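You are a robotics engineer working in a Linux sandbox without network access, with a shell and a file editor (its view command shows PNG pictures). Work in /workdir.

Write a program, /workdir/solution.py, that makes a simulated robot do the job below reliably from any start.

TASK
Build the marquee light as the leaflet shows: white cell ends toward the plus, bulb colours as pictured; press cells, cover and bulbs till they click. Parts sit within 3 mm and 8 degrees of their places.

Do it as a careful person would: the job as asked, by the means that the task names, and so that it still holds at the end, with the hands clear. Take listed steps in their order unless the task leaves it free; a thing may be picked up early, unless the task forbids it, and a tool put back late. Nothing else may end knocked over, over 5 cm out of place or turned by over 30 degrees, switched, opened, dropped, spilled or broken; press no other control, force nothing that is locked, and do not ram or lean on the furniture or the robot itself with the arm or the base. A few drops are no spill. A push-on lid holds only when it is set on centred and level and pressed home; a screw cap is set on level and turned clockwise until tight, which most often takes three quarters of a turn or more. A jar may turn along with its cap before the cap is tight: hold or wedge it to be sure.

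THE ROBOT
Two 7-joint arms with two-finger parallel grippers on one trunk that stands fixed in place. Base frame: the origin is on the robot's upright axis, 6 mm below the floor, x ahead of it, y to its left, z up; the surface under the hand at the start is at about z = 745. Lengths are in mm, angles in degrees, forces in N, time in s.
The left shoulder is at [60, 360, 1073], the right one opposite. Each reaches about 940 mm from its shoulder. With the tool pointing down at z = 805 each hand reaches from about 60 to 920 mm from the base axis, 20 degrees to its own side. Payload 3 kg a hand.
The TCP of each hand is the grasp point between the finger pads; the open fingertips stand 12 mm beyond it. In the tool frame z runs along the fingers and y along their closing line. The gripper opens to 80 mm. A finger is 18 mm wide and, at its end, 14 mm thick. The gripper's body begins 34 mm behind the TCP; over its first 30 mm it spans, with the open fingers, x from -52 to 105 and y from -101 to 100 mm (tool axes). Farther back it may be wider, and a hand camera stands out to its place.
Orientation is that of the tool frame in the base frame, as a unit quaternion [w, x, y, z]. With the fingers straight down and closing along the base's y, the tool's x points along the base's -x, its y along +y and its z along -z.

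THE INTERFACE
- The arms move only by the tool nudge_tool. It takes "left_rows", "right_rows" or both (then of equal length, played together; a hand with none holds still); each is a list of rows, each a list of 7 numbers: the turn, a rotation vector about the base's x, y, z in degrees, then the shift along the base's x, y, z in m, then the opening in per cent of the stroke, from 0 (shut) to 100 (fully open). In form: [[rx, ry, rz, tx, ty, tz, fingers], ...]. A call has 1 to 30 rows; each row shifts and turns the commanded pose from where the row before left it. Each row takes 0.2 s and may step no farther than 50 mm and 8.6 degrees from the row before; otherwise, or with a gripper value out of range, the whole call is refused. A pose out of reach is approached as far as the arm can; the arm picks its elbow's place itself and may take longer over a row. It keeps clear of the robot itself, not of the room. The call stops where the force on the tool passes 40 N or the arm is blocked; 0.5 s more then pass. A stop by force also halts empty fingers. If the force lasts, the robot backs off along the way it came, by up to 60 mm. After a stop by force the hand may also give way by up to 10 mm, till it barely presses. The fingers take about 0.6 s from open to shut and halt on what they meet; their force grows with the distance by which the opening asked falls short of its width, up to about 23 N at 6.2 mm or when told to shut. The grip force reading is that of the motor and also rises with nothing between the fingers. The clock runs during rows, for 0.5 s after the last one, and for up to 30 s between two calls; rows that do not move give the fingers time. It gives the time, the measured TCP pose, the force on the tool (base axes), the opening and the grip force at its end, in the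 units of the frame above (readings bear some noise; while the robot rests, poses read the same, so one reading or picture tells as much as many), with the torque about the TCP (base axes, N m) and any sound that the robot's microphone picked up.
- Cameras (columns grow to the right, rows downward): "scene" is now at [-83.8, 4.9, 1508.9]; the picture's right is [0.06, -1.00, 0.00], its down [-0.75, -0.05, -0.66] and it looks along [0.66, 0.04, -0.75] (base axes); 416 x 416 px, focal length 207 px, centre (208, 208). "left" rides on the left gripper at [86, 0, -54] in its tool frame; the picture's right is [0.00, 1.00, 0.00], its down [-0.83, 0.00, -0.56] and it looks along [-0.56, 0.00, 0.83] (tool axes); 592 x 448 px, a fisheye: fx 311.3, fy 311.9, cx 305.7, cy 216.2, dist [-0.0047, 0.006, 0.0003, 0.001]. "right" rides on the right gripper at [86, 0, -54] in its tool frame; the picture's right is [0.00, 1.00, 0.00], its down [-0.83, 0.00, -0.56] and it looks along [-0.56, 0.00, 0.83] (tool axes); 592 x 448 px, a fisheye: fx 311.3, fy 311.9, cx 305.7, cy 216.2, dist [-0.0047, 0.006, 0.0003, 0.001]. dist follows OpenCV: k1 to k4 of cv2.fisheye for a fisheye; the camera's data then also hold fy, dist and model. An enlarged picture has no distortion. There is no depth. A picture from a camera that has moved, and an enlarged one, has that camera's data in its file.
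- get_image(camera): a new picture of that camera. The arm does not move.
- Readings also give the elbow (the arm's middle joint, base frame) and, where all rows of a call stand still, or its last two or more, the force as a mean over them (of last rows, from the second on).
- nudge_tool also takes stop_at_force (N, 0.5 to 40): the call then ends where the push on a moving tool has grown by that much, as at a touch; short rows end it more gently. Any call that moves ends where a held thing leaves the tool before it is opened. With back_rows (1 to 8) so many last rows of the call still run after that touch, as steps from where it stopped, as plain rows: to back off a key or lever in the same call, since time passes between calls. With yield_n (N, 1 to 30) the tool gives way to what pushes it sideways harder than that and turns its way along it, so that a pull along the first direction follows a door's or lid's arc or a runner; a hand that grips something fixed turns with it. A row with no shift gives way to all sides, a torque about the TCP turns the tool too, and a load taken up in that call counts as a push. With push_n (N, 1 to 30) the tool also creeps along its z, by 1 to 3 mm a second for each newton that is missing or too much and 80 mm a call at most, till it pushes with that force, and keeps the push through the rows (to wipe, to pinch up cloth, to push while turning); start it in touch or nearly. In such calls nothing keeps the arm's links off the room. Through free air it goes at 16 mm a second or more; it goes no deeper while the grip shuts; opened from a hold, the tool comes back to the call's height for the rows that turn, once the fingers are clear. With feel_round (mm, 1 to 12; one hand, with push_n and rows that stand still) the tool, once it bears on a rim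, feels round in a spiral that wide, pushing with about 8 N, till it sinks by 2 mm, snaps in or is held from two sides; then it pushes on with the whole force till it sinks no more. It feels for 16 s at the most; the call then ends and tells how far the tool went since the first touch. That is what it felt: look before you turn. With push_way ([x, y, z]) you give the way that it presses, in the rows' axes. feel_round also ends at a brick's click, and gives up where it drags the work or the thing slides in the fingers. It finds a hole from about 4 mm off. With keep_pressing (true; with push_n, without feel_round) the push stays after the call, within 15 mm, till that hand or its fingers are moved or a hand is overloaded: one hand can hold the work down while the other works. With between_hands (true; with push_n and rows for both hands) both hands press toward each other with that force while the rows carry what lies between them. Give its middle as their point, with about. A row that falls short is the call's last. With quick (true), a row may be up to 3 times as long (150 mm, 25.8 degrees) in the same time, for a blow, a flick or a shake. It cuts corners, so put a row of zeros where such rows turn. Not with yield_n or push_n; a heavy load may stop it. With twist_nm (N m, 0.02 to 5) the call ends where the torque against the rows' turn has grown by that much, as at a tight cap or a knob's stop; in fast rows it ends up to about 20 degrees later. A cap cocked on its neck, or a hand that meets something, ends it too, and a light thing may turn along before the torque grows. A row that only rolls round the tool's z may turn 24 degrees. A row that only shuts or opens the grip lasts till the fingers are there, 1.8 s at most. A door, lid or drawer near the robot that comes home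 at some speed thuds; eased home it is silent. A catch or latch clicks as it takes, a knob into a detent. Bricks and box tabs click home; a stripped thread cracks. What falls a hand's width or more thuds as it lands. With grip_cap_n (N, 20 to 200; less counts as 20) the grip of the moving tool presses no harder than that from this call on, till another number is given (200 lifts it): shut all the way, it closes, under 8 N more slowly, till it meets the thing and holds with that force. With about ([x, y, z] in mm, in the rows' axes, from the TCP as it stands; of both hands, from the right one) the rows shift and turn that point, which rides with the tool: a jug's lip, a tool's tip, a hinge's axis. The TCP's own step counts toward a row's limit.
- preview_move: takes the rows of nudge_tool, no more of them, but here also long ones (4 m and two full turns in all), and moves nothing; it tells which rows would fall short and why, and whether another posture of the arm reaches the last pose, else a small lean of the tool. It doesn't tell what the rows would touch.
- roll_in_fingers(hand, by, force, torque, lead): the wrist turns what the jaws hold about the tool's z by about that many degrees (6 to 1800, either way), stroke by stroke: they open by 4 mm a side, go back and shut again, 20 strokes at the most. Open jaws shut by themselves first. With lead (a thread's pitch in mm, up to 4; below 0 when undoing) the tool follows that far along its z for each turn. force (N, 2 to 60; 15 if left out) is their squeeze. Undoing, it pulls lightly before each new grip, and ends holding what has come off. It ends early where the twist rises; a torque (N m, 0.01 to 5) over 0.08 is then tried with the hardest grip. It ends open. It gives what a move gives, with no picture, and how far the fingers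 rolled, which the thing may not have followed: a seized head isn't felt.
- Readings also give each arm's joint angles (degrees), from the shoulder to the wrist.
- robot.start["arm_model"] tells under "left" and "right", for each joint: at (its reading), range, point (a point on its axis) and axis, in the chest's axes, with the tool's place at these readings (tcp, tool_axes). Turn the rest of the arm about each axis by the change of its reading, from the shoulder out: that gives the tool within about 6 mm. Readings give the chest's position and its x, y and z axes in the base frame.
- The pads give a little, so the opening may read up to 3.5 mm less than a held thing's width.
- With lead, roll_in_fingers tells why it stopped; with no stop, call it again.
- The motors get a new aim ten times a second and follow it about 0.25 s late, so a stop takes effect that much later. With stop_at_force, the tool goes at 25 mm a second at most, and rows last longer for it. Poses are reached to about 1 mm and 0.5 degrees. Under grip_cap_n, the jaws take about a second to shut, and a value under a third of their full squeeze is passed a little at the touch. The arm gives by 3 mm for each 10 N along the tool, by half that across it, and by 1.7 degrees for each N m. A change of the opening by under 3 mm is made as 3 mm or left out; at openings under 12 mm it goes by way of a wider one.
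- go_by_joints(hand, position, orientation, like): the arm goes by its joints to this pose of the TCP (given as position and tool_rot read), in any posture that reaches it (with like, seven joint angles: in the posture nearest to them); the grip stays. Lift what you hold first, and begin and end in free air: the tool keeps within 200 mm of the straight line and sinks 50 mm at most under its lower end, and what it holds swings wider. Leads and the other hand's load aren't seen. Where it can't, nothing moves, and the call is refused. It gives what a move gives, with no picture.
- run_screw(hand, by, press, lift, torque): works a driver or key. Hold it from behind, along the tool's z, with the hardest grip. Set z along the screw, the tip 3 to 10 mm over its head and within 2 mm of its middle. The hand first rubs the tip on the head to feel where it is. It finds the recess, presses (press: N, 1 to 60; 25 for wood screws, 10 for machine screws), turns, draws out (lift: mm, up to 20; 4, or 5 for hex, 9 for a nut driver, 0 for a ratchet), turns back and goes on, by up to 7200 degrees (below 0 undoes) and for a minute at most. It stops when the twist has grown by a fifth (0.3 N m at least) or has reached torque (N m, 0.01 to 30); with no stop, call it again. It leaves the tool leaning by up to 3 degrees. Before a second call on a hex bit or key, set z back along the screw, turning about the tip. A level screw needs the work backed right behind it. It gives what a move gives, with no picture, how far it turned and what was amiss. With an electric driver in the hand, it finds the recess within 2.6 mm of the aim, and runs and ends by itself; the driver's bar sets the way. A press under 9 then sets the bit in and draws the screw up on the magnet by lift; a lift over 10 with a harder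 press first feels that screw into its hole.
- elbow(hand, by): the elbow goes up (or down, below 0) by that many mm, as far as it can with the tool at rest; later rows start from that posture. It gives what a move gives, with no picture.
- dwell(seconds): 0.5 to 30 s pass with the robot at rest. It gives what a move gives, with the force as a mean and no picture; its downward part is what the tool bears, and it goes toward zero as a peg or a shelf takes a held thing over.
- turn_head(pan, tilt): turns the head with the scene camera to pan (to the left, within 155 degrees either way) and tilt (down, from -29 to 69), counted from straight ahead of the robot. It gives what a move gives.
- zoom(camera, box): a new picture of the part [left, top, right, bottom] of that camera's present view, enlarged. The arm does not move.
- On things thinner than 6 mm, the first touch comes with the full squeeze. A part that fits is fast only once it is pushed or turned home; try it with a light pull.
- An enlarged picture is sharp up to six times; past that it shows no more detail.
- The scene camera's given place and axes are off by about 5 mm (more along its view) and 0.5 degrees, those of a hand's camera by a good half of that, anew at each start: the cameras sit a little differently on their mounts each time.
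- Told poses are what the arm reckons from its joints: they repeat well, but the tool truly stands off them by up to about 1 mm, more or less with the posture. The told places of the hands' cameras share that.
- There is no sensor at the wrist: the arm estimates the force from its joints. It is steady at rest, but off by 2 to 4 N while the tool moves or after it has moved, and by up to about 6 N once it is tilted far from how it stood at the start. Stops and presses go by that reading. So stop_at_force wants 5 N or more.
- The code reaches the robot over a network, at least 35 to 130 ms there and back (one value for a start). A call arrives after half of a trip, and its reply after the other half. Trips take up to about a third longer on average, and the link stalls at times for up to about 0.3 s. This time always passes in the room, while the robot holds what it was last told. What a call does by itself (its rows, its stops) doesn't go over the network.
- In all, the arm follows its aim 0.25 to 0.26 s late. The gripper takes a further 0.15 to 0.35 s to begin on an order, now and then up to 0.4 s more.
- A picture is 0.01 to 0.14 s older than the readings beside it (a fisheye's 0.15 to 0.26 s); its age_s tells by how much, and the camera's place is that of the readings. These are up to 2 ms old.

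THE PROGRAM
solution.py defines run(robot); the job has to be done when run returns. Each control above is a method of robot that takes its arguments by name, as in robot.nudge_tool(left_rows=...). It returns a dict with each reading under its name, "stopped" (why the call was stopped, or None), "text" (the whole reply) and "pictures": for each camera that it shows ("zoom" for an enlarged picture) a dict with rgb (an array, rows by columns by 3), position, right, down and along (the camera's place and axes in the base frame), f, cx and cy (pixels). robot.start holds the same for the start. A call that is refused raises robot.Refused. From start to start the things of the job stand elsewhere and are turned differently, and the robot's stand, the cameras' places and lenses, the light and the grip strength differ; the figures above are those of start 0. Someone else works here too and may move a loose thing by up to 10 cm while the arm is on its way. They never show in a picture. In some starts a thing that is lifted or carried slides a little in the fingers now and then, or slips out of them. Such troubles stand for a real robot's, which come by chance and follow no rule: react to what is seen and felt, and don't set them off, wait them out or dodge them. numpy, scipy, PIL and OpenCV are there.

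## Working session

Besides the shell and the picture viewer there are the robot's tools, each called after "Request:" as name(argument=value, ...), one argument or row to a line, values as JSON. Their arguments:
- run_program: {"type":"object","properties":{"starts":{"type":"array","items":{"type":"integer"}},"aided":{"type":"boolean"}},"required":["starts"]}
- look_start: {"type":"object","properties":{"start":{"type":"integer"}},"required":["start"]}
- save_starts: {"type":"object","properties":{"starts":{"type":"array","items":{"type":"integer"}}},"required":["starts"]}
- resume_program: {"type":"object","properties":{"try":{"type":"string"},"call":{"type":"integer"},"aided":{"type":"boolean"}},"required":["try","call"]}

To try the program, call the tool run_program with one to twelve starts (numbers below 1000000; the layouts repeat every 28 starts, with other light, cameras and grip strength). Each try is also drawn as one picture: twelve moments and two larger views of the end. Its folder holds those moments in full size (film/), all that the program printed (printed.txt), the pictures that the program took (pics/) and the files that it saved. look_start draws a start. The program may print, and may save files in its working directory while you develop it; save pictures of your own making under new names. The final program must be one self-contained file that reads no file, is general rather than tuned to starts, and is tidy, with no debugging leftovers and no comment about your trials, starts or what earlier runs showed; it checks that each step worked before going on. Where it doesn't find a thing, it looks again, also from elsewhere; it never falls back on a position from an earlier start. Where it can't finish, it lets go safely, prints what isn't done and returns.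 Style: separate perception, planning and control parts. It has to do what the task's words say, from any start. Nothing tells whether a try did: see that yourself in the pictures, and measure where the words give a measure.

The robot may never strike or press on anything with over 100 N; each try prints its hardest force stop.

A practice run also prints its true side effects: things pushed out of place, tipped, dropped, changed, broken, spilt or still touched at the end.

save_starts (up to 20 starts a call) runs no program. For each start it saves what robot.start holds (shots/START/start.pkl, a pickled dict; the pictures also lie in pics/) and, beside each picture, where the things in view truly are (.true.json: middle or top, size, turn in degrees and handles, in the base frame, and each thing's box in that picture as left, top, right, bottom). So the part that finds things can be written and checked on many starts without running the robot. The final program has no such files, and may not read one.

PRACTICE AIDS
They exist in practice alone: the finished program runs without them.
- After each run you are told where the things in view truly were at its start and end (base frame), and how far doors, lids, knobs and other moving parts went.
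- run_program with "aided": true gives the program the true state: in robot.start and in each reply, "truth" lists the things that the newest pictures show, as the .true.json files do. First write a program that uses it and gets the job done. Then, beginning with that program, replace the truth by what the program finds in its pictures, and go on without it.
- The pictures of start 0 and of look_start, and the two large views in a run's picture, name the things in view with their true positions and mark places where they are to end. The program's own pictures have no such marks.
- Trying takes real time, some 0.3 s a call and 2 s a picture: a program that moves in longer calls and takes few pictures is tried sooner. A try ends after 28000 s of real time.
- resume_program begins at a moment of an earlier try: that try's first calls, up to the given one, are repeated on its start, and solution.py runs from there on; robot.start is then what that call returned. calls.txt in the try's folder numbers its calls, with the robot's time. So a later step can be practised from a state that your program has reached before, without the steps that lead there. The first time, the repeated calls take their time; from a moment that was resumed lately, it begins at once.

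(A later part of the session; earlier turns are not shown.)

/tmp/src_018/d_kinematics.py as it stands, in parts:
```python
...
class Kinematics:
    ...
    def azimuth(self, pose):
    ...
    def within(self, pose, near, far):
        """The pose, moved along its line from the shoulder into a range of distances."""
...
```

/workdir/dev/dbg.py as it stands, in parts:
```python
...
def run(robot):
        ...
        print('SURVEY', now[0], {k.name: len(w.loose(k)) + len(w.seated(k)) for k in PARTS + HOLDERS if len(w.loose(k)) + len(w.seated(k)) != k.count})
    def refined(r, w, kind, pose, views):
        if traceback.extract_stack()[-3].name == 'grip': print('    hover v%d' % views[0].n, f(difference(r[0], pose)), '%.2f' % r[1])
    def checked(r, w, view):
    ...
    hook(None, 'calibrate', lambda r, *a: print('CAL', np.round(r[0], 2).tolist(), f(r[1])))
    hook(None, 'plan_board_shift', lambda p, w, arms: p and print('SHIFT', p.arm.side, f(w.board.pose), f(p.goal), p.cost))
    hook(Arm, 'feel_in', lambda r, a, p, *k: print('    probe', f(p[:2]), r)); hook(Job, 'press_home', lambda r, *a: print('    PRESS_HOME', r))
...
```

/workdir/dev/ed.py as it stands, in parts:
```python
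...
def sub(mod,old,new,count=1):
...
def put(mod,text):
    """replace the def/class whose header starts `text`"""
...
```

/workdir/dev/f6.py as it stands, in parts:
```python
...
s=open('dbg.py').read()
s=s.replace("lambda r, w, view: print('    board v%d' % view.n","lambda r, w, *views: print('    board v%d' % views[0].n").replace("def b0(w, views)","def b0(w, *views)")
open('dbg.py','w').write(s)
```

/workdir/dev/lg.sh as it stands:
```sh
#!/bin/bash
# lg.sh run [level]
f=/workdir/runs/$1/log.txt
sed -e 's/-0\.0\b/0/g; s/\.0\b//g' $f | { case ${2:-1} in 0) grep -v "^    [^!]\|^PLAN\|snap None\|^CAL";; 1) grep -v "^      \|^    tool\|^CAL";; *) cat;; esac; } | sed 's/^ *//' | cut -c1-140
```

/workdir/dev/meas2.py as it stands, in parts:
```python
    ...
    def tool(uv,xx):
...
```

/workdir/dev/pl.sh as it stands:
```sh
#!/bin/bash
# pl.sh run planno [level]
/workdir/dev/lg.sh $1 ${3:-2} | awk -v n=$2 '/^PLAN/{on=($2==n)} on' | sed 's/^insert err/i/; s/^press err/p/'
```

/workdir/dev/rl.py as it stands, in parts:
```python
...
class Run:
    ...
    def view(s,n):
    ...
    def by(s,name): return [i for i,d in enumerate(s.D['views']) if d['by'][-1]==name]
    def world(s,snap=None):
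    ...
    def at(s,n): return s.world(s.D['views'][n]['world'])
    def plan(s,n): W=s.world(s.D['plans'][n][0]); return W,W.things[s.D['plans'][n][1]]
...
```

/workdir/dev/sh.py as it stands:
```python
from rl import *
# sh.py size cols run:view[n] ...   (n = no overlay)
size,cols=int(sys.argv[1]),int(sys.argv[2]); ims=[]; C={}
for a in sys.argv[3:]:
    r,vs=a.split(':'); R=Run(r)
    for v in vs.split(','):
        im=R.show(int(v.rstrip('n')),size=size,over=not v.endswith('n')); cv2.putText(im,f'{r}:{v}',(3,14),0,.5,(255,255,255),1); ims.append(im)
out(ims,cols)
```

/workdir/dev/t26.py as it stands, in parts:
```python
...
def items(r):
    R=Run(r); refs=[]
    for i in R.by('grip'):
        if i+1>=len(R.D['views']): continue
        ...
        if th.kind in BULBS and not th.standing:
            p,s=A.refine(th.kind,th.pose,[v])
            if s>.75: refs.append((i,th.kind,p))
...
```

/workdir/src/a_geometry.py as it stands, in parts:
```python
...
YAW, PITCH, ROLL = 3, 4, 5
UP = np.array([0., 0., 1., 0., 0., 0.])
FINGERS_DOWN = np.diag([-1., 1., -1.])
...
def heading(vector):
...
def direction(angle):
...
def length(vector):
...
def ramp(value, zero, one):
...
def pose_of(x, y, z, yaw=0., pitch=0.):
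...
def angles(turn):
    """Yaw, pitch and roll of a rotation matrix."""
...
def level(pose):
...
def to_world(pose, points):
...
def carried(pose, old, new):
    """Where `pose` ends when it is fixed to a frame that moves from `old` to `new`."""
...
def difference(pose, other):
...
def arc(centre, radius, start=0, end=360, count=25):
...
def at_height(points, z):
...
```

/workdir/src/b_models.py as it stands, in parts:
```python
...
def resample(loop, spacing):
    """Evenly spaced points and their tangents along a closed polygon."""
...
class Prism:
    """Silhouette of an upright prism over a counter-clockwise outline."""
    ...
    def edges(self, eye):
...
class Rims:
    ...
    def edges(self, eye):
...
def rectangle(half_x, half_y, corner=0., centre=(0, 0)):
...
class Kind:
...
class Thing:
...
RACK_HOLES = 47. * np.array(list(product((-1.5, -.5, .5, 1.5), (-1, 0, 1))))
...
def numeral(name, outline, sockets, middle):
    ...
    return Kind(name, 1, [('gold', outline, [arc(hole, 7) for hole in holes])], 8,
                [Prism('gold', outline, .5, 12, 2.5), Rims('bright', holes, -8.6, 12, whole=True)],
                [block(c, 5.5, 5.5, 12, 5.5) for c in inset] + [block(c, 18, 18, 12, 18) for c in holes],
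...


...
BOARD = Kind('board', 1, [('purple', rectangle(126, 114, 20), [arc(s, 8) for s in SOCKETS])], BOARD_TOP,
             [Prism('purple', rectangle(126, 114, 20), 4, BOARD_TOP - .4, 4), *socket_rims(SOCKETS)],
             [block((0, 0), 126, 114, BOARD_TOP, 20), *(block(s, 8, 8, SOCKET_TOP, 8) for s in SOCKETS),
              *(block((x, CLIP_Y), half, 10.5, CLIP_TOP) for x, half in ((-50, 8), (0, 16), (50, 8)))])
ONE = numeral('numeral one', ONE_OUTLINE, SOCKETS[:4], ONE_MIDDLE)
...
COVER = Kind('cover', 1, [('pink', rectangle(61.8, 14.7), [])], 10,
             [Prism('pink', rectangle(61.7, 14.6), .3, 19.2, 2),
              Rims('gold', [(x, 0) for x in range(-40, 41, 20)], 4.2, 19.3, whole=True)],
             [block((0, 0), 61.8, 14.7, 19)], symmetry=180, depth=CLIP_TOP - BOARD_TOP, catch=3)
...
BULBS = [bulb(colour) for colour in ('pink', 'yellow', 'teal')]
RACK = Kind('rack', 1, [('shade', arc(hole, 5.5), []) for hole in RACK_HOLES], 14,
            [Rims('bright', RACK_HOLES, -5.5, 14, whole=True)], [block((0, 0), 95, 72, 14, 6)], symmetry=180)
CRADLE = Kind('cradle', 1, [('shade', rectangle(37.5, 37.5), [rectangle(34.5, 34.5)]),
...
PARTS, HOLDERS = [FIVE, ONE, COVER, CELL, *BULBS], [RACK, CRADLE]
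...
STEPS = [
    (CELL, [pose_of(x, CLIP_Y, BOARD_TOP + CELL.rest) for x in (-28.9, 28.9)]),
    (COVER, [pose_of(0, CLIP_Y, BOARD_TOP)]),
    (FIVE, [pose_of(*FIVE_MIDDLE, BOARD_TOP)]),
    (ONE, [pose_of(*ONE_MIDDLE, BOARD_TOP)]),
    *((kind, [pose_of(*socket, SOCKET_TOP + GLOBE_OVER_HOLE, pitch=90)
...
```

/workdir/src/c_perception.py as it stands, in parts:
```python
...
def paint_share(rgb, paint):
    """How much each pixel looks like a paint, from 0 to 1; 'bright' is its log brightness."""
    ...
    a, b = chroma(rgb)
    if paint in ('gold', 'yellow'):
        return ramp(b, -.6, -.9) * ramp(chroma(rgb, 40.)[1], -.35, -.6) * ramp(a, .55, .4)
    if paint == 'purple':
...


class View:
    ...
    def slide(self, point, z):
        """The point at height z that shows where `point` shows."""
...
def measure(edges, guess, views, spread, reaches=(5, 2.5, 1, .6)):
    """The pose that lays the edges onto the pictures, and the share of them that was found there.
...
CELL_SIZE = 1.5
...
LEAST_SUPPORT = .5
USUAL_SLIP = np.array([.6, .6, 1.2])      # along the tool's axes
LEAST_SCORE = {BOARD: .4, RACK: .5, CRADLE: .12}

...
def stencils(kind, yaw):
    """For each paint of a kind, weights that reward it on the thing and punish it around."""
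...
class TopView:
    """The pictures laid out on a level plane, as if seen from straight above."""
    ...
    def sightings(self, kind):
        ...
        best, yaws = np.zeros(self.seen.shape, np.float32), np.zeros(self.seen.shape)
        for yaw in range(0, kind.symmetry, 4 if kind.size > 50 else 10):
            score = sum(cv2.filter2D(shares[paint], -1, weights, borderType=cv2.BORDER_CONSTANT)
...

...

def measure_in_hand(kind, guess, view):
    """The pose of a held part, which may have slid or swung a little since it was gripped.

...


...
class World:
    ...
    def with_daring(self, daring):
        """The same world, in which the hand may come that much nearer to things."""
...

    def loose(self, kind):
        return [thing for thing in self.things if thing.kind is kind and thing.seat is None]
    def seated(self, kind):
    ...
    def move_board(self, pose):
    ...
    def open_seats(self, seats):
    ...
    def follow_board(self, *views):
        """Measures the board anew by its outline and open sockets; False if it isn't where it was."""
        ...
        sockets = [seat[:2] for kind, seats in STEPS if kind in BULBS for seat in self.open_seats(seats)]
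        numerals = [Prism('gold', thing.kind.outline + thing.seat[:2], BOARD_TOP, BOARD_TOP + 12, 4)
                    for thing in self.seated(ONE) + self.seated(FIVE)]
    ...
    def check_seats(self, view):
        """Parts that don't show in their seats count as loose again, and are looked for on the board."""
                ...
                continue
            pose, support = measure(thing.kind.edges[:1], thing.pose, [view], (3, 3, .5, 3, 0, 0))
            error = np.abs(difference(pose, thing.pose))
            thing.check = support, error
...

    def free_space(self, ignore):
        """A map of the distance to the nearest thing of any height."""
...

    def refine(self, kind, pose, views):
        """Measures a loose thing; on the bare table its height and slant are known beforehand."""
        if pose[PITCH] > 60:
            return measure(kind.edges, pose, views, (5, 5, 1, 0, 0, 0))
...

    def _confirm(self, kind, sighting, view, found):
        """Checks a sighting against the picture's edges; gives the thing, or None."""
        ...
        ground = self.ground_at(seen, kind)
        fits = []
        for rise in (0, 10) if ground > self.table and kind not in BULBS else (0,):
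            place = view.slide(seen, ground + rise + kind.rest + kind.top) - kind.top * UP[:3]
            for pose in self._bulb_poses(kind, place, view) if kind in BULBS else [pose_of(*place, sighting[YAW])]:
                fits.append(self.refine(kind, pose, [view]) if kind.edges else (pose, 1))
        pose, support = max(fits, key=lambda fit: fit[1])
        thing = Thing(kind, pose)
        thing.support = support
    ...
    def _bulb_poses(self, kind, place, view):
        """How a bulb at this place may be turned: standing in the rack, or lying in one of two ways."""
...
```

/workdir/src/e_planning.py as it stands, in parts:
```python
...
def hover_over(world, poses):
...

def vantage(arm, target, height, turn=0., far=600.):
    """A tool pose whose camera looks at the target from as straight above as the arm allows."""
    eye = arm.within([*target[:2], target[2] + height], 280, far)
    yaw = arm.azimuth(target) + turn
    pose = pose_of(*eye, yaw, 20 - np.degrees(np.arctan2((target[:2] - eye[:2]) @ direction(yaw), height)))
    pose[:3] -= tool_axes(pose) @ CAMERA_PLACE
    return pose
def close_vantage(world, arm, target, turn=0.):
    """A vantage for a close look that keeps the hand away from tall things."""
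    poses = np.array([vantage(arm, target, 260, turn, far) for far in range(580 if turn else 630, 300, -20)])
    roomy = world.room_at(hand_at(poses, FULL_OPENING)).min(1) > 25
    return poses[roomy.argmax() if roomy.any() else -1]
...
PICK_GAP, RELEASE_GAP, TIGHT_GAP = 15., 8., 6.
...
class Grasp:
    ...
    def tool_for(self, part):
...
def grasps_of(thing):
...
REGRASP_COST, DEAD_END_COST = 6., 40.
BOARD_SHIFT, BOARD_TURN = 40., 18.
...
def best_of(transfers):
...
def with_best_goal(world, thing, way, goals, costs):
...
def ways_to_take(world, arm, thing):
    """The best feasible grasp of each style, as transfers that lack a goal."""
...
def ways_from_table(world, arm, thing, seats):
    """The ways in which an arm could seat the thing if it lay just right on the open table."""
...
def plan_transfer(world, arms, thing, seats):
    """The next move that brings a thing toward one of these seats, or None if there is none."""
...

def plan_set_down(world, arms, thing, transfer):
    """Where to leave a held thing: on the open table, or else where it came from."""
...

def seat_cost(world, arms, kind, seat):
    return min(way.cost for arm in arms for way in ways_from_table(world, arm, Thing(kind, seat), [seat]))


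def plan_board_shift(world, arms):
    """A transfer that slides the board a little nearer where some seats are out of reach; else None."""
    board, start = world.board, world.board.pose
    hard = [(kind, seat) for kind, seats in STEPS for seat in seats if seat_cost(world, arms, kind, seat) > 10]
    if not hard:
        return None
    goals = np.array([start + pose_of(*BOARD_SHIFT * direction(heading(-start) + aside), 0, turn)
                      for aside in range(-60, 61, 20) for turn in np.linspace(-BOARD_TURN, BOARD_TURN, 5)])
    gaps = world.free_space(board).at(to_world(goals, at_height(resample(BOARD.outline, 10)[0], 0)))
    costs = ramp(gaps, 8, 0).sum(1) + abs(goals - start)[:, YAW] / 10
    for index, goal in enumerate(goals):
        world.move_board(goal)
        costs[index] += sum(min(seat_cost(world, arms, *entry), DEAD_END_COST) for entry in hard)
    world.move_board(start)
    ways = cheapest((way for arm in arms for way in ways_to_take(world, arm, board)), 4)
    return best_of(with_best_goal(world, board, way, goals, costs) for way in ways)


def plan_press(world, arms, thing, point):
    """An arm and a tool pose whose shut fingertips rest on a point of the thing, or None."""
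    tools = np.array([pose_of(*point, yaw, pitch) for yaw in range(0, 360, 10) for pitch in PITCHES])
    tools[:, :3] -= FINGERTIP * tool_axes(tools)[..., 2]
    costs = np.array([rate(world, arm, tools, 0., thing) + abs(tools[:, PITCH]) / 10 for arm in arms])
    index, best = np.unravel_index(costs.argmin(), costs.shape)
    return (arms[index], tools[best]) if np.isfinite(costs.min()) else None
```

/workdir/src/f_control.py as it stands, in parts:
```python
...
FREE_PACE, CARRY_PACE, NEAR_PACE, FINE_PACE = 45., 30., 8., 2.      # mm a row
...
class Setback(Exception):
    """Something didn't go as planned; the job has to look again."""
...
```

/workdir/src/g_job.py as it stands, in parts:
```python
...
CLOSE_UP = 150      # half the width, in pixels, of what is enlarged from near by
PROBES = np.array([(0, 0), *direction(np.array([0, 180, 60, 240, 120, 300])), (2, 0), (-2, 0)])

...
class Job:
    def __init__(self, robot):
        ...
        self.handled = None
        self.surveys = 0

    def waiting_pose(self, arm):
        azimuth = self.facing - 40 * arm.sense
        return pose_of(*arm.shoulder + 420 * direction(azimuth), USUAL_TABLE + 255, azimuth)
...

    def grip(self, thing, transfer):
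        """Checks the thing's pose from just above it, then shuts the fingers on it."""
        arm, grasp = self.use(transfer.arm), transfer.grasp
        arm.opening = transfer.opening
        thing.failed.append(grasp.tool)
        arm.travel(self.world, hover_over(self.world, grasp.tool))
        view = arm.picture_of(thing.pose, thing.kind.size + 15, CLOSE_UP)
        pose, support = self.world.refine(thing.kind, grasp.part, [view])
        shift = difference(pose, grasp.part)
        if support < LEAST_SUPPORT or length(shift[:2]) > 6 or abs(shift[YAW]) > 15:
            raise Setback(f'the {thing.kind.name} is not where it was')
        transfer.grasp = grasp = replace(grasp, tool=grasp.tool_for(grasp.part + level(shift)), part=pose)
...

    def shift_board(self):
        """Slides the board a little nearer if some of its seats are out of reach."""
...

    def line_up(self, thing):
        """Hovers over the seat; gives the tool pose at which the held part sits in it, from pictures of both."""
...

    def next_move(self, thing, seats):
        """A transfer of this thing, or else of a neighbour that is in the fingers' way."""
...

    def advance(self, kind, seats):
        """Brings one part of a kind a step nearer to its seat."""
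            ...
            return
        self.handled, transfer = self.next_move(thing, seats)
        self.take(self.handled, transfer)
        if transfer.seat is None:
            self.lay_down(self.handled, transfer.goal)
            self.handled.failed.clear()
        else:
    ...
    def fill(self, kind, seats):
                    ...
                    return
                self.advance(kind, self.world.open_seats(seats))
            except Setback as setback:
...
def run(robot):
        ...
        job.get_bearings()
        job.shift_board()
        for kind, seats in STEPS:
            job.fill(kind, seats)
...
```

View /workdir/v/a.png

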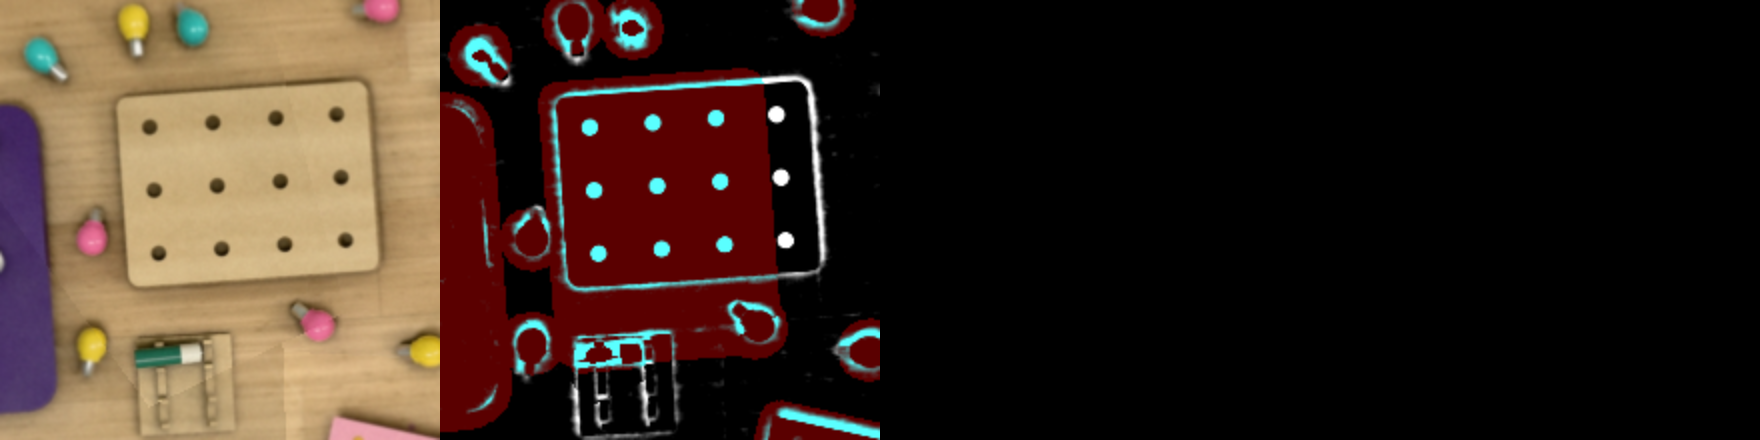

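```bash
cd /workdir/dev && python3 - <<'E'
from ed import *
sub('b',"""RACK = Kind('rack', 1, [('shade', arc(hole, 5.5), []) for hole in RACK_HOLES], 14,
""","""RACK = Kind('rack', 1, [('shade', rectangle(96, 73, 6), [rectangle(95.5, 72.5, 6)]),
                        *(('shade', arc(hole, 5.5), []) for hole in RACK_HOLES)], 14,
""")
sub('c',"4 if kind.size > 50 else 10","3 if kind.size > 50 else 10")
E
cat > t29.py <<'E'
from rl import *
LEAST_SCORE[RACK]=.1
for d in sorted(glob.glob('/workdir/runs/02[1-9]*')+glob.glob('/workdir/runs/018*')):
    R=Run(d.split('/')[-1]); W=R.world(); V=[R.view(i) for i in R.by('survey')[:8]]; c=W.loose(RACK)[0].pose
    top=TopView(V,c[:2]-260,c[:2]+260,W.table+11); sh=np.float32(paint_share(top.rgb,'shade')*top.unexplained)
    S=np.array([cv2.filter2D(sh,-1,stencils(RACK,y)['shade'],borderType=cv2.BORDER_CONSTANT) for y in range(0,180,3)]); b=S.max(0); _,s,_,p=cv2.minMaxLoc(b); cv2.circle(b,p,12,0,-1)
    print(d[-11:],'%.2f %.2f'%(s,b.max()),(top.low+CELL_SIZE*np.array(p)-c[:2]).round(),end=' | ')
E
python3 t29.py; echo; for p in 10 17 19; do ./pl.sh 021_start41 $p 1 | grep -v False; done; ./pl.sh 021_start43 13 1 | grep -v False;  ./pl.sh 021_start55 16 1 | grep -v False; ./pl.sh 021_start40 24 1 | grep -v False
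```

```text
018_start29 0.45 0.36 [-0.  1.] | 018_start30 0.58 0.40 [ 1. -0.] | 018_start32 0.58 0.42 [-0. -0.] | 018_start35 0.57 0.39 [-0.  1.] | 018_start40 0.56 0.42 [ 1. -0.] | 018_start41 0.60 0.44 [ 1. -1.] | 018_start43 0.55 0.41 [ 1. -0.] | 018_start54 0.62 0.43 [1. 1.] | 021_start30 0.61 0.42 [-0. -1.] | 021_start35 0.55 0.41 [-0. -0.] | 021_start40 0.52 0.40 [1. 1.] | 021_start41 0.58 0.42 [1. 1.] | 021_start42 0.58 0.39 [-0. -0.] | 021_start43 0.56 0.42 [ 1. -0.] | 021_start52 0.60 0.43 [ 26. -21.] | 021_start55 0.54 0.45 [ 1. -0.] | 
PLAN 10 669.3 pink bulb [502 28 759 217.5 16 0] left c=0 r=553 [0 0 0 180 50 2.5 1] -> [731.8 335.6 794.2 -153.4 -24 0] [-72 86]
hover v67 [0.7 -0.9 0 -0.1 0 0] 0.98
board v68 [0 -0.1 -0.2 0] 0.78 z747.9
held v70 [0.1 0.5 0.7] [-0.1 0 -0.3] 0.92 w 20.2
probe [728.5 334.2] True
! 766.9 snap None [729.2 335 793.9] [12.9 1 17.9] 20.5
board v71 [-0.8 0.5 0 0.3] 0.89 z747.9
PLAN 17 1127.8 yellow bulb [709.8 -255.8 758.9 248.6 16 0] right c=0.3 r=659 [0 0 0 180 50 2.5 1] -> [617.1 185.3 794.1 -15.2 -24 0] [59.5 -
hover v101 [-0.5 0.1 0 -0.3 0 0] 1.00
board v102 [-0.2 2.9 0.4 0.4] 0.58 z748.3
held v104 [0 0.2 0.2] [-0.1 0 0.2] 0.95 w 20.9
probe [617.7 185.9] True
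! 1208.1 snap None [617.3 185.5 793.7] [10.8 8.6 18.8] 20.9
board v105 [0.2 -2.6 -0.3 -0.4] 0.95 z748.1
PLAN 19 1269.1 teal bulb [490.3 185.1 759 65.7 16 0] left c=0 r=464 [0 0 0 180 50 2.5 1] -> [644.8 319.2 794.3 164.8 -24 0] [-72 -1]
hover v109 [-0.1 0 0 0.5 0 0] 0.95
board v110 [-0.4 -0.1 -0.2 -0.1] 0.55 z747.9
held v112 [-0.2 0.4 -0.9] [0.1 0 -1] 1.00 w 20.2
probe [644 321.3] True
! 1341.1 snap None [644.4 319.6 793.8] [2.2 -3.5 18.8] 20.2
board v113 [0.7 0 0 0.1] 0.92 z747.9
PLAN 13 913.1 yellow bulb [527.6 323.3 745.1 207.2 16 0] left c=0 r=472 [0 0 0 180 50 2.5 1] -> [659.5 42.3 780.6 -154.4 -24 0] [88 86]
hover v90 [-0.2 0 0 -0.1 0 0] 1.00
board v91 [-0.6 0.1 0.5 0] 0.76 z735
held v93 [0.1 0 0.6] [0 0 -1] 0.78 w 20.4
probe [655.6 40.8] True
! 997.1 snap None [657.3 41.8 780.1] [4.1 -3.5 21.7] 20.4
board v94 [0.2 0 -1 -0.2] 0.84 z733.9
PLAN 16 843.7 yellow bulb [481.9 -42.4 746.4 343.7 16 0] right c=0.1 r=526 [0 0 0 180 50 2.5 1] -> [511.5 337.5 781.3 55.8 -24 0] [15 34]
hover v97 [-0.1 -0.3 0 -0.2 0 0] 1.00
board v98 [1.4 -0.1 -0.7 0.1] 0.88 z734.4
held v100 [0.1 -0.1 0.8] [0.1 0 0.2] 0.98 w 20.6
probe [513.5 335.5] True
board v101 [-1.6 -0.5 0.7 0] 0.98 z735.1
check v101 yellow bulb 0.94 [0.1 0.2 0 0.1 0 0] True
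! 955.3 snap None [514.1 340.7 800.9] [-1.8 -0.2 19.4] 0
PRESS_HOME True
board v102 [0.4 -0.1 0.1 0] 0.98 z735.2
PLAN 24 1361.2 teal bulb [484 84 748.9 309.9 16 0] right c=0.2 r=615 [0 0 0 180 50 2.5 1] -> [730.5 51 783.8 64.8 -24 0] [51 86]
hover v128 [-1.2 0 0 0.3 0 0] 0.98
board v129 [0.2 0.4 1.1 0.3] 0.79 z738.6
held v131 [0.1 -0.1 0.8] [0.1 0 -1] 1.00 w 20.2
board v132 [-0.1 -0.4 0.7 -0.1] 0.74 z739.3
held v134 [-0.1 0.4 -0.6] [0.1 0 0.2] 0.71 w 20.2
Trying again: the teal bulb does not go in
board v135 [0.2 -0.4 -2.1 -0.3] 0.92 z737.2
```

```bash
cd /workdir/dev && python3 - <<'E'
from ed import *
sub('c',"RACK: .5,","RACK: .36,")
E
./pl.sh 021_start41 10 | sed -n '5,50p' | cut -c1-60 | paste - - - ; python3 sh.py 300 5 021_start41:68,69,70n 021_start40:131n,134n 021_start41:102,103 021_start40:129,130 021_start43:93n
```

```text
tool [731.9 335.9 794.8 -153.4 -24 -0.3]	i [0.2 0 2] z 12.5 F [-0.9 0.9 4.6] 20.2	i [0.5 0.1 5.1] z 12.6 F [-2.1 1 10.6] 20.2
i [-0.6 -0.3 -0.7] z 14.3 F [0 0.3 -1.1] 20.2	probe [731.9 335.9] False	i [-0.1 0 1.2] z 11.7 F [-1.1 -0.3 2.9] 20.2
i [-0.1 0 4.2] z 11.7 F [-3.9 -0.2 9] 20.2	i [-0.1 0.2 -0.4] z 14.6 F [0 0.4 -0.4] 20.2	probe [730.2 335.1] False
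i [-0.4 -0.3 2.1] z 12.6 F [-1.6 0.4 3.3] 20.2	i [0.2 -0.1 5.1] z 12.6 F [-2.9 1.2 9.4] 20.2	i [-0.6 -0.2 -0.4] z 14.6 F [0.6 1 -1.3] 20.2
probe [733.6 336.8] False	i [-0.1 0.1 1.7] z 12.2 F [-1.6 -0.3 3.8] 20.2	i [0.2 0.3 4.8] z 12.3 F [-3.5 0 9.9] 20.2
i [-0.1 0.4 -0.2] z 14.8 F [0.8 0.3 -1] 20.2	probe [731.8 334] False	i [0.2 -0.1 2.1] z 12.6 F [-0.4 -0.1 4.2] 20.2
i [0.7 0.1 4.8] z 12.3 F [-1.6 0.1 10] 20.2	i [-0.2 0.1 -0.5] z 14.5 F [0.3 -0.3 0.1] 20.2	probe [732 337.8] False
i [0 -0.4 2] z 12.5 F [-1.8 -0.8 5.1] 20.2	i [0.3 -0.3 5] z 12.5 F [-3.4 -0.5 10.9] 20.2	i [0.2 0 -0.3] z 14.7 F [0.6 0 -1.8] 20.2
probe [733.5 334.9] False	i [0.1 0 1.9] z 12.4 F [-0.9 0.3 3.7] 20.2	i [0.5 0 4.9] z 12.4 F [-2.5 0.3 8.2] 20.2
i [-0.7 -0.2 0] z 15 F [1.5 0.1 -0.2] 20.2	probe [730.3 337] False	i [0.1 0.2 1.1] z 11.6 F [1 1.4 0.4] 20.2
i [0.2 -0.1 0.3] z 7.8 F [3.3 -0.7 0.7] 20.2	i [0.3 -0.2 0.2] z 4.7 F [1.7 0.7 -0.7] 20.2	i [0.3 0 2.2] z 3.7 F [-0.4 0.2 4.3] 20.2
probe [728.5 334.2] True	p [1.1 -0.1 2] z 3.7 F [1.9 0.3 4.2] 20.2	p [1.6 0 3.5] z 3.7 F [4.4 -0.9 5.5] 20.2
p [2.1 0 5] z 3.7 F [2.3 -0.9 9.7] 20.2	p [2.7 0 6.5] z 3.7 F [4 -0.5 10.7] 20.2	p [3.3 0.1 8] z 3.7 F [4.7 -0.2 14.2] 20.2
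p [3.8 0 9.4] z 3.6 F [3.8 -0.1 16.2] 20.2	p [4.3 0 11] z 3.6 F [4.5 0.5 19.2] 20.2	p [4.8 0 9.9] z 1 F [6.1 -0.2 14.1] 20.2
! 766.9 snap None [729.2 335 793.9] [12.9 1 17.9] 20.5	p [6.1 0.6 12.1] z -0.9 F [12.9 1 17.9] 20.5	p [1.3 1.2 1.2] z -1.2 F [4.9 1.9 1.3] 20.2
board v71 [-0.8 0.5 0 0.3] 0.89 z747.9		
```

View /workdir/v/a.png

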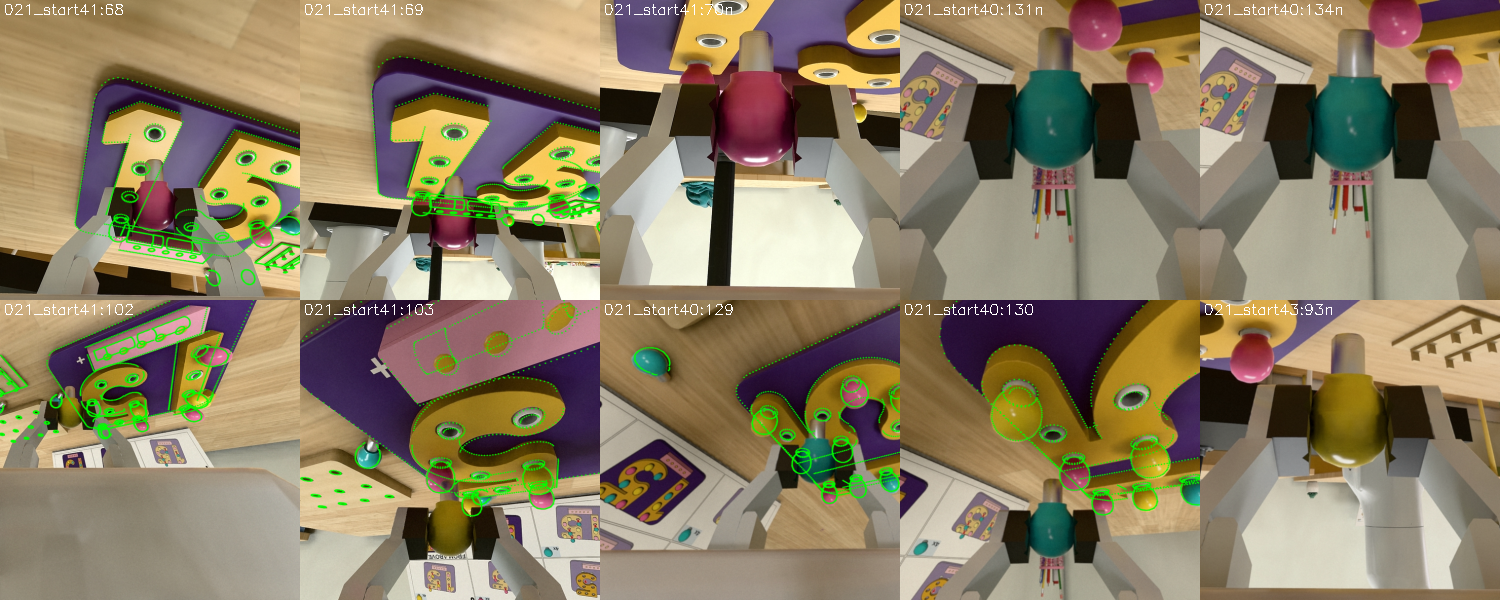

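```bash
cd /workdir/dev && python3 - <<'E'
from ed import *
# glare
sub('c',"""    if paint in ('gold', 'yellow'):
""","""    if paint == 'glossy gold':      # as pale as wood where it mirrors a lamp
        return np.maximum(paint_share(rgb, 'gold'), .4 * ramp(b, -.1, -.25))
    if paint in ('gold', 'yellow'):
""")
sub('b',"Prism('gold', outline,","Prism('glossy gold', outline,")
sub('c',"Prism('gold', thing","Prism('glossy gold', thing")
sub('c',"""            pose, support = measure(thing.kind.edges[:1], thing.pose, [view], (3, 3, .5, 3, 0, 0))
""","""            pose, support = best_fit(measure(thing.kind.edges[:1], pose, [view], (3, 3, .5, 3, 0, 0))
                                     for pose in look_alikes(thing.kind, thing.pose))
""")
sub('c',"""def measure_in_hand(""","""def best_fit(fits):
    return max(fits, key=lambda fit: fit[1])


def look_alikes(kind, pose):
    \"\"\"The pose, and for the numeral one also that with its flag at the other end.\"\"\"
    return [pose, pose + pose_of(0, 0, 0, 180)] if kind is ONE else [pose]


def measure_in_hand(""")
sub('c',"""        fits = []
        for rise in (0, 10) if ground > self.table and kind not in BULBS else (0,):
            place = view.slide(seen, ground + rise + kind.rest + kind.top) - kind.top * UP[:3]
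            for pose in self._bulb_poses(kind, place, view) if kind in BULBS else [pose_of(*place, sighting[YAW])]:
                fits.append(self.refine(kind, pose, [view]) if kind.edges else (pose, 1))
        pose, support = max(fits, key=lambda fit: fit[1])
""","""        rises = (0, 10) if ground > self.table and kind not in BULBS else (0,)
        places = [view.slide(seen, ground + rise + kind.rest + kind.top) - kind.top * UP[:3] for rise in rises]
        pose, support = best_fit(self.identify(kind, pose_of(*place, sighting[YAW]), view) for place in places)
""")
sub('c',"""    def _confirm(self""","""    def identify(self, kind, pose, view):
        \"\"\"Measures a loose thing, beginning with each way in which it might be turned.\"\"\"
        if not kind.edges:
            return pose, 1
        poses = self._bulb_poses(kind, pose[:3], view) if kind in BULBS else look_alikes(kind, pose)
        return best_fit(self.refine(kind, pose, view) for pose in poses)

    def _confirm(self""")
sub('c',"""    def refine(self, kind, pose, views):
        \"\"\"Measures a loose thing; on the bare table its height and slant are known beforehand.\"\"\"
""","""    def refine(self, kind, pose, view):
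        \"\"\"Measures a loose thing; on the bare table its height and slant are known beforehand.\"\"\"
        views = [view]
""")
# looks
sub('e',"""def vantage(arm, target, height, turn=0., far=600.):""","""def vantage(arm, target, height, turn=0., far=600., back=0.):""")
sub('e',"""    eye = arm.within([*target[:2], target[2] + height], 280, far)
    yaw = arm.azimuth(target) + turn
""","""    yaw = arm.azimuth(target) + turn
    eye = arm.within([*target[:2] - back * direction(yaw), target[2] + height], 280, far)
""")
sub('e',"""    poses = np.array([vantage(arm, target, 260, turn, far) for far in range(580 if turn else 630, 300, -20)])
""","""    poses = np.array([vantage(arm, target, 260, turn, far, 3 * abs(turn)) for far in range(580 if turn else 630, 300, -20)])
""")
put('e','''
def plan_board_shift(world, arms):
    """Where open seats are hard to reach: a part of the board, and a transfer that slides it nearer by that."""
    start = world.board.pose
    seats = [(kind, seat) for kind, seats in STEPS for seat in world.open_seats(seats)]
    hard = [entry for entry in seats if seat_cost(world, arms, *entry) > 10]
    if not hard:
        return None, None
    moves = np.array([np.zeros(6)] + [pose_of(*steps * BOARD_SHIFT * direction(heading(-start) + aside), 0, turn * BOARD_TURN)
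                                      for steps, aside, turn in product((1, 2, 3), range(-60, 61, 20), (-1, -.5, 0, .5, 1))])
    goals, cleared = start + moves, world.without_board()
    gaps = cleared.free_space().at(to_world(goals, at_height(resample(BOARD.outline, 10)[0], 0)))
    costs = ramp(gaps, 8, 0).sum(1) + abs(moves[:, YAW]) / 10 + np.maximum(length(moves[:, :2]) - BOARD_SHIFT, 0) / 3
    least = np.inf
    for index in np.argsort(costs):
        world.move_board(goals[index])
        costs[index] += sum(seat_cost(world, arms, *entry) for entry in hard) if costs[index] < least else np.inf
        least = min(least, costs[index])
    world.move_board(start)
    handles = {}
    for handle in [world.board, *world.seated(COVER), *world.seated(ONE)]:
        for way in cheapest((way for arm in arms for way in ways_to_take(world, arm, handle)), 4):
            handles[with_best_goal(cleared, None, way, carried(handle.pose, start, goals), costs)] = handle
    best = best_of(handles)
    return (handles[best], best) if best and costs.argmin() > 0 else (None, None)
''')
put('e','''
def seat_cost(world, arms, kind, seat):
    return min(DEAD_END_COST, *(way.cost for arm in arms for way in ways_from_table(world, arm, Thing(kind, seat), [seat])))
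''')
sub('c',"""    def loose(self, kind):""","""    def without_board(self):
        world = copy(self)
        world.things = [thing for thing in self.things if thing.seat is None and thing is not self.board]
        return world

    def loose(self, kind):""")
sub('c',"def free_space(self, ignore):","def free_space(self, ignore=None):")
put('g','''
    def grip(self, thing, transfer):
        arm, grasp = transfer.arm, transfer.grasp
        thing.failed.append(grasp.tool)
        arm.lower_to(grasp.tool)
        arm.set_fingers(0)
        if not arm.holding or grasp.firm and abs(arm.read('grip_width') + 1 - grasp.width) > 2.5:
            arm.set_fingers(transfer.opening)
            raise Setback(f'the fingers missed the {thing.kind.name}')
        self.transfer = transfer
''')
sub('g',"""    def grip(self, thing, transfer):""","""    def close_in(self, thing, transfer):
        \"\"\"Hovers over the thing and corrects the grasp by a picture from there; False if it needs a new plan.\"\"\"
        arm, grasp = self.use(transfer.arm), transfer.grasp
        arm.opening = transfer.opening
        arm.travel(self.world, hover_over(self.world, grasp.tool))
        view = arm.picture_of(thing.pose, thing.kind.size + 15, CLOSE_UP)
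        pose, support = self.world.refine(thing.kind, grasp.part, view)
        other, other_support = self.world.identify(thing.kind, thing.pose, view)
        if other_support > support + .1:
            pose, support = other, other_support
        if support < LEAST_SUPPORT:
            thing.failed.append(grasp.tool)
            raise Setback(f'the {thing.kind.name} is not where it was')
        thing.pose, shift = pose, difference(pose, grasp.part)
        transfer.grasp = replace(grasp, tool=grasp.tool_for(grasp.part + level(shift)), part=pose)
        return length(shift[:3]) < 5 and abs(shift[YAW]) < 12

    def grip(self, thing, transfer):""")
put('g','''
    def take(self, thing, seats):
        """Lifts the thing, or else a neighbour that is in the fingers' way."""
        for _ in range(3):
            self.handled, transfer = plan_next_move(self.world, self.arms, thing, seats)
            if transfer is None:
                break
            if self.close_in(self.handled, transfer):
                self.grip(self.handled, transfer)
                transfer.arm.go(hover_over(self.world, transfer.grasp.tool), pace=2 * NEAR_PACE)
                return
        thing.failed.append(thing.pose)
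        raise Setback(f'there is no way to take the {thing.kind.name}')
''')
import re
f=glob.glob('/workdir/src/g_*')[0]; s=open(f).read(); a=s.index('    def next_move('); b=s.index('    def advance('); open(f,'w').write(s[:a]+s[b:])
sub('e',"""def plan_set_down(""","""def plan_next_move(world, arms, thing, seats):
    \"\"\"The thing, or else a neighbour that is in the way, with its transfer; nearer misses come last.\"\"\"
    others = [other for kind in PARTS for other in world.loose(kind) if other is not thing]
    gaps = {other: length((other.pose - thing.pose)[:2]) - other.kind.size - thing.kind.size for other in others}
    neighbours = sorted((other for other in others if gaps[other] < 30), key=gaps.get)
    for daring, mover in product((0, 2, 4), [thing, *neighbours]):
        transfer = plan_transfer(world.with_daring(daring), arms, mover, seats if mover is thing else [])
        if transfer:
            return mover, transfer
    return thing, None


def plan_set_down(""")
sub('g',"""        self.handled, transfer = self.next_move(thing, seats)
        self.take(self.handled, transfer)
        if transfer.seat is None:
            self.lay_down(self.handled, transfer.goal)
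""","""        self.take(thing, seats)
        if self.transfer.seat is None:
            self.lay_down(self.handled, self.transfer.goal)
""")
put('g','''
    def bring_board_near(self):
        """Slides the board nearer if it has turned up where some of its open seats are hard to reach."""
        if length(self.world.board.pose[:2] - self.board_place) < 15:
            return
        handle, transfer = plan_board_shift(self.world, self.arms)
        if transfer:
            board = carried(self.world.board.pose, handle.pose, transfer.goal)
            if not self.close_in(handle, transfer):
                raise Setback('the board is no longer where it was')
            self.grip(handle, transfer)
            with suppress(Setback):
                transfer.arm.go(transfer.grasp.tool_for(transfer.goal), pace=FINE_PACE)
            self.let_go(handle, PICK_GAP)
            self.world.move_board(board)
        self.board_place = self.world.board.pose[:2]
        if transfer:
            self.inspect_board()
''') if False else None
f=glob.glob('/workdir/src/g_*')[0]; s=open(f).read(); a=s.index('    def shift_board('); b=s.index('    def line_up('); open(f,'w').write(s[:a]+'''    def bring_board_near(self):
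        """Slides the board nearer if it has turned up where some of its open seats are hard to reach."""
        start = self.world.board.pose
        if length(start[:2] - self.board_place) < 15:
            return
        handle, transfer = plan_board_shift(self.world, self.arms)
        if transfer is None:
            self.board_place = start[:2]
            return
        goal = carried(start, handle.pose, transfer.goal)
        if not self.close_in(handle, transfer):
            raise Setback('the board is no longer where it was')
        self.grip(handle, transfer)
        with suppress(Setback):
            transfer.arm.go(transfer.grasp.tool_for(transfer.goal), pace=FINE_PACE)
        self.let_go(handle, PICK_GAP)
        self.board_place = goal[:2]
        self.world.move_board(goal)
        self.inspect_board()

'''+s[b:])
sub('g',"        job.shift_board()\n","")
sub('g',"""                self.advance(kind, self""","""                self.bring_board_near()
                self.advance(kind, self""")
sub('g',"""        self.surveys = 0

    def waiting""","""        self.surveys = 0
        self.board_place = np.zeros(2)      # where the board was last judged to be in reach

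    def waiting""")
sub('g',"PROBES = np.array([(0, 0), *direction(np.array([0, 180, 60, 240, 120, 300])), (2, 0), (-2, 0)])","PROBES = np.array([*product((0, 1, -1, 2, -2), [0]), *product((.5, -.5, 1.5, -1.5), (.87, -.87))])")
E
sed -i "s/def refined(r, w, kind, pose, views):/def refined(r, w, kind, pose, view):/; s/name == 'grip': print('    hover v%d' % views\[0\].n/name == 'close_in': print('    hover v%d' % view.n/; s/lambda p, w, arms: p and print('SHIFT', p.arm.side, f(w.board.pose), f(p.goal), p.cost)/lambda p, w, arms: p[1] and print('SHIFT', p[0].kind.name, p[1].arm.side, f(p[0].pose), f(p[1].goal), '%.1f' % p[1].cost)/" dbg.py
sed -i "s/R.by('grip')/R.by('grip')+R.by('close_in')/; s/A.refine(th.kind,th.pose,\[v\])/A.refine(th.kind,th.pose,v)/" t26.py
./build.sh; cat > t30.py <<'E'
from rl import *
R=Run('021_start35')
for W in (R.world(),R.plan(1)[0],R.plan(10)[0]):
    t=time.time(); h,p=plan_board_shift(W,R.arms); print(W.board.pose,h and (h.kind.name,p.arm.side,p.goal-h.pose,p.cost,p.grasp.style),time.time()-t)
for r,i in (('021_start30',48),('021_start42',49),('021_start42',103)):
    R=Run(r); W=R.at(i); W.follow_board(R.view(i)); T=list(W.things); W.check_seats(R.view(i)); print([(t.kind.name,t.check,t.seat is not None) for t in T if hasattr(t,'check')])
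R=Run('021_start40')
for i in (101,104,107):
    W=R.at(i); th=max(W.loose(BULBS[1]),key=lambda t:t.pose[0]); print(W.identify(th.kind,th.pose,R.view(i)))
E
python3 t30.py; python3 t23.py 021_start{30,40,41,43,55}; cat b.sh; cat mkbench.py | head -30
```

```text
2003 solution.py
[778.83 137.76 745.97 174.78  -0.    -0.  ] ('board', 'left', array([-39.4 ,   6.92,   0.  ,   0.  ,  -0.  ,  -0.  ]), np.float64(2.8317627453173606), (np.float64(36.35), np.float64(-36.7), 24.0, np.float64(80.91937614614271), 0, 5.5, True)) 2.986705780029297
[810.52 156.98 746.   178.99  -0.    -0.  ] ('board', 'left', array([ -39.27,   -7.61,    0.  , -351.  ,   -0.  ,    0.  ]), np.float64(6.14708230886297), (np.float64(36.35), np.float64(-36.7), 24.0, np.float64(-99.08062385385729), 0, 5.5, True)) 3.2975096702575684
[809.44 156.16 746.07 179.18  -0.    -0.  ] ('cover', 'left', array([ -40.32,   29.32,    0.  , -351.  ,   -0.  ,    0.  ]), np.float64(10.854573873648574), (-15, 0, 10, 0, 0, 5.5, False)) 4.438930988311768
[('numeral five', (np.float64(0.8518518518518516), array([0.58, 0.31, 0.45, 0.01, 0.  , 0.  ])), True), ('numeral one', (np.float64(0.7247191011235956), array([0.58, 0.11, 0.43, 0.22, 0.  , 0.  ])), True)]
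[('numeral five', (np.float64(0.8451178451178449), array([0.57, 0.16, 0.76, 0.1 , 0.  , 0.  ])), True), ('numeral one', (np.float64(0.6067415730337079), array([0.37, 0.39, 0.48, 0.14, 0.  , 0.  ])), True)]
[('numeral five', (np.float64(0.8417508417508415), array([0.53, 0.19, 0.83, 0.01, 0.  , 0.  ])), True), ('numeral one', (np.float64(0.6853932584269665), array([  0.8 ,   0.08,   0.52, 179.99,   0.  ,   0.  ])), False)]
(array([ 925.56, -250.76,  749.52,   28.17,   16.  ,   -0.  ]), np.float64(1.0000000000000002))
(array([ 925.1 , -251.74,  749.26,   28.1 ,   16.  ,    0.  ]), np.float64(1.0))
(array([ 925.14, -251.21,  749.15,   28.03,   16.  ,    0.  ]), np.float64(1.0))
Counter({'cell': 10, 'numeral one': 8, 'cover': 7, 'numeral five': 5}) Counter({'cover': 1}) [('021_start40', 32, 'cover')]
cell [0.71 0.73 0.75 0.75 0.76 0.77 0.78 0.81] [0.88 0.89 0.91 0.94 0.95 0.95 0.99 1.  ]
cover [0.8  0.82 0.85 0.89 0.9  0.9 ] [0.87 0.89 0.9  0.91 0.97 0.99]
numeral five [0.86 0.92 0.95 0.96 0.97] [0.87 0.9  0.9  0.9  0.93]
numeral one [0.83 0.83 0.85 0.85 0.91 0.95 0.95 0.96] [0.81 0.87 0.87 0.9  0.95 0.96 0.97 0.98]
cd /workdir/dev; export OMP_NUM_THREADS=1 OPENBLAS_NUM_THREADS=1; python3 bench.py hover,inspect > /tmp/b1 & python3 bench.py held,board > /tmp/b2; wait; cat /tmp/b1 /tmp/b2
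from rl import *
import os,re
items=[]
for d in sorted(sum((glob.glob(f'../runs/{p}*') for p in sys.argv[1:]),[])):
    name=os.path.basename(d); R=Run(name); log=open(d+'/log.txt').read()
    for blk in re.split(r'^PLAN ',log,flags=re.M)[1:]:
        m=re.match(r'(\d+) \S+ ([a-z ]+) \[(.*?)\] (\w+) .*?\[(.*?)\] -> \[(.*?)\] (.*)',blk)
        if not m: continue
        W,th=R.plan(int(m[1])); style=np.array(m[5].split(),float); G=[g for g in grasps_of(th) if np.abs(np.array(g.style,float)-style).max()<.1]
        h=re.search(r'hover v(\d+) \[(.*?)\] (\S+)',blk)
        if h and (float(h[3])>.2): items.append(('hover',name,int(h[1]),th.kind.name,th.pose))
        h=re.search(r'board v(\d+)',blk)
        if h and R.D['views'][int(h[1])]['by'][-1]=='line_up' and G: items.append(('board',name,int(h[1]),th.kind.name,carried(G[0].part,G[0].tool,np.zeros(6)),np.array(m[7].strip('[]').split(),float)))
        h=re.search(r'held v(\d+)',blk)
        if h and G: items.append(('held',name,int(h[1]),th.kind.name,carried(G[0].part,G[0].tool,np.zeros(6)),style[3],blk.count('    tool')))
    for n in [i for i,v in enumerate(R.D['views']) if v['by'][0]=='inspect_board'][::3]: items.append(('inspect',name,n,'board',None))
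pickle.dump(items,open('bench.pk','wb')); print(len(items))
```

```bash
cd /workdir/dev && cat > t31.py <<'E'
from rl import *
import re,os
for d in sorted(glob.glob('../runs/021*')):
    R=Run(os.path.basename(d)); log=open(d+'/log.txt').read(); n=0
    for blk in re.split(r'^PLAN ',log,flags=re.M)[1:]:
        m=re.match(r'(\d+) \S+ ([a-z ]+) \[(.*?)\] (\w+) .*?\[(.*?)\] -> \[(.*?)\] (.*)',blk); h=re.search(r'held v(\d+) (.*) w',blk); c=re.search(r'check v(\d+)',blk)
        if not m or 'numeral' not in m[2] or not h or not c or n>1: continue
        n+=1; W,th=R.plan(int(m[1])); style=np.array(m[5].split(),float); g=[g for g in grasps_of(th) if np.abs(np.array(g.style,float)-style).max()<.1][0]
        v=R.view(int(h[1])); guess=carried(g.part,g.tool,np.array([*v.tcp,*angles(v.tool@FINGERS_DOWN)])); p,s=measure_in_hand(th.kind,guess,v)
        old=np.array(re.sub(r'[\[\]]','',h[2]).split(),float); new=np.array([*(p-guess)[:3]@v.tool,*difference(p,guess)[3:],s])
        W=R.at(int(c[1])); v=R.view(int(c[1])); W.follow_board(v); t=W.seated(th.kind)[0]
        a=measure(th.kind.edges[:1],t.pose,[v],(3,3,.5,3,0,0)); b=measure([Prism('glossy gold',th.kind.outline,12,12,2.5)],t.pose,[v],(3,3,.5,3,0,0))
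        print(d[-2:],m[2][8:],(new-old).round(1),'%.2f | %.2f %.2f'%(s,a[1],b[1]),difference(b[0],t.pose)[:4].round(1))
E
python3 t31.py
```

```text
30 five [ 0.   0.  -0.1 -0.   0.   0.   0. ] 0.83 | 0.85 0.90 [-0.6 -0.3  0.3  0. ]
30 one [ 0.  0. -0. -0. -0. -0. -0.] 0.98 | 0.72 0.96 [-0.6  0.1  0.3  0.2]
35 five [ 0.1 -0.  -0.   0.  -0.  -0.   0. ] 0.88 | 0.83 0.87 [-0.5  0.   0.1 -0.1]
40 five [ 0.1 -0.  -0.   0.  -0.  -0.   0.1] 0.87 | 0.87 0.90 [-0.3  0.2  0.1 -0. ]
40 one [-0.1  0.   0.   0.  -0.2 -0.   0. ] 0.97 | 0.70 0.97 [-0.2  0.4  0.3  0. ]
41 five [-0.1 -0.  -0.   0.  -0.   0.   0. ] 0.83 | 0.84 0.89 [-0.5 -0.4  0.3  0. ]
41 one [-0.1  0.   0.  -0.  -0.   0.   0. ] 0.98 | 0.96 0.97 [-0.7 -0.1  0.1  0. ]
42 five [ 0.   0.1 -0.  -0.   0.1  0.   0.1] 0.88 | 0.85 0.90 [-0.6 -0.1  0.6 -0.1]
42 one [ 0.   0.   0.  -0.   0.   0.1 -0. ] 0.96 | 0.61 0.97 [-0.3  0.3  0.5 -0.2]
43 five [-0.1 -0.  -0.  -0.  -0.   0.   0. ] 0.75 | 0.82 0.89 [ 0.3  0.7  0.9 -0. ]
43 one [ 0.  -0.  -0.1 -0.  -0.2 -0.   0. ] 0.77 | 0.84 0.98 [-0.4  0.6  0.6 -0. ]
55 five [ 0.  -0.1 -0.1  0.  -0.   0.   0. ] 0.80 | 0.86 0.90 [-0.4 -0.4  0.3 -0.1]
55 one [-0.   0.   0.1 -0.   0.  -0.   0. ] 0.92 | 0.74 0.96 [-0.3 -0.3  0.5  0.1]
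```

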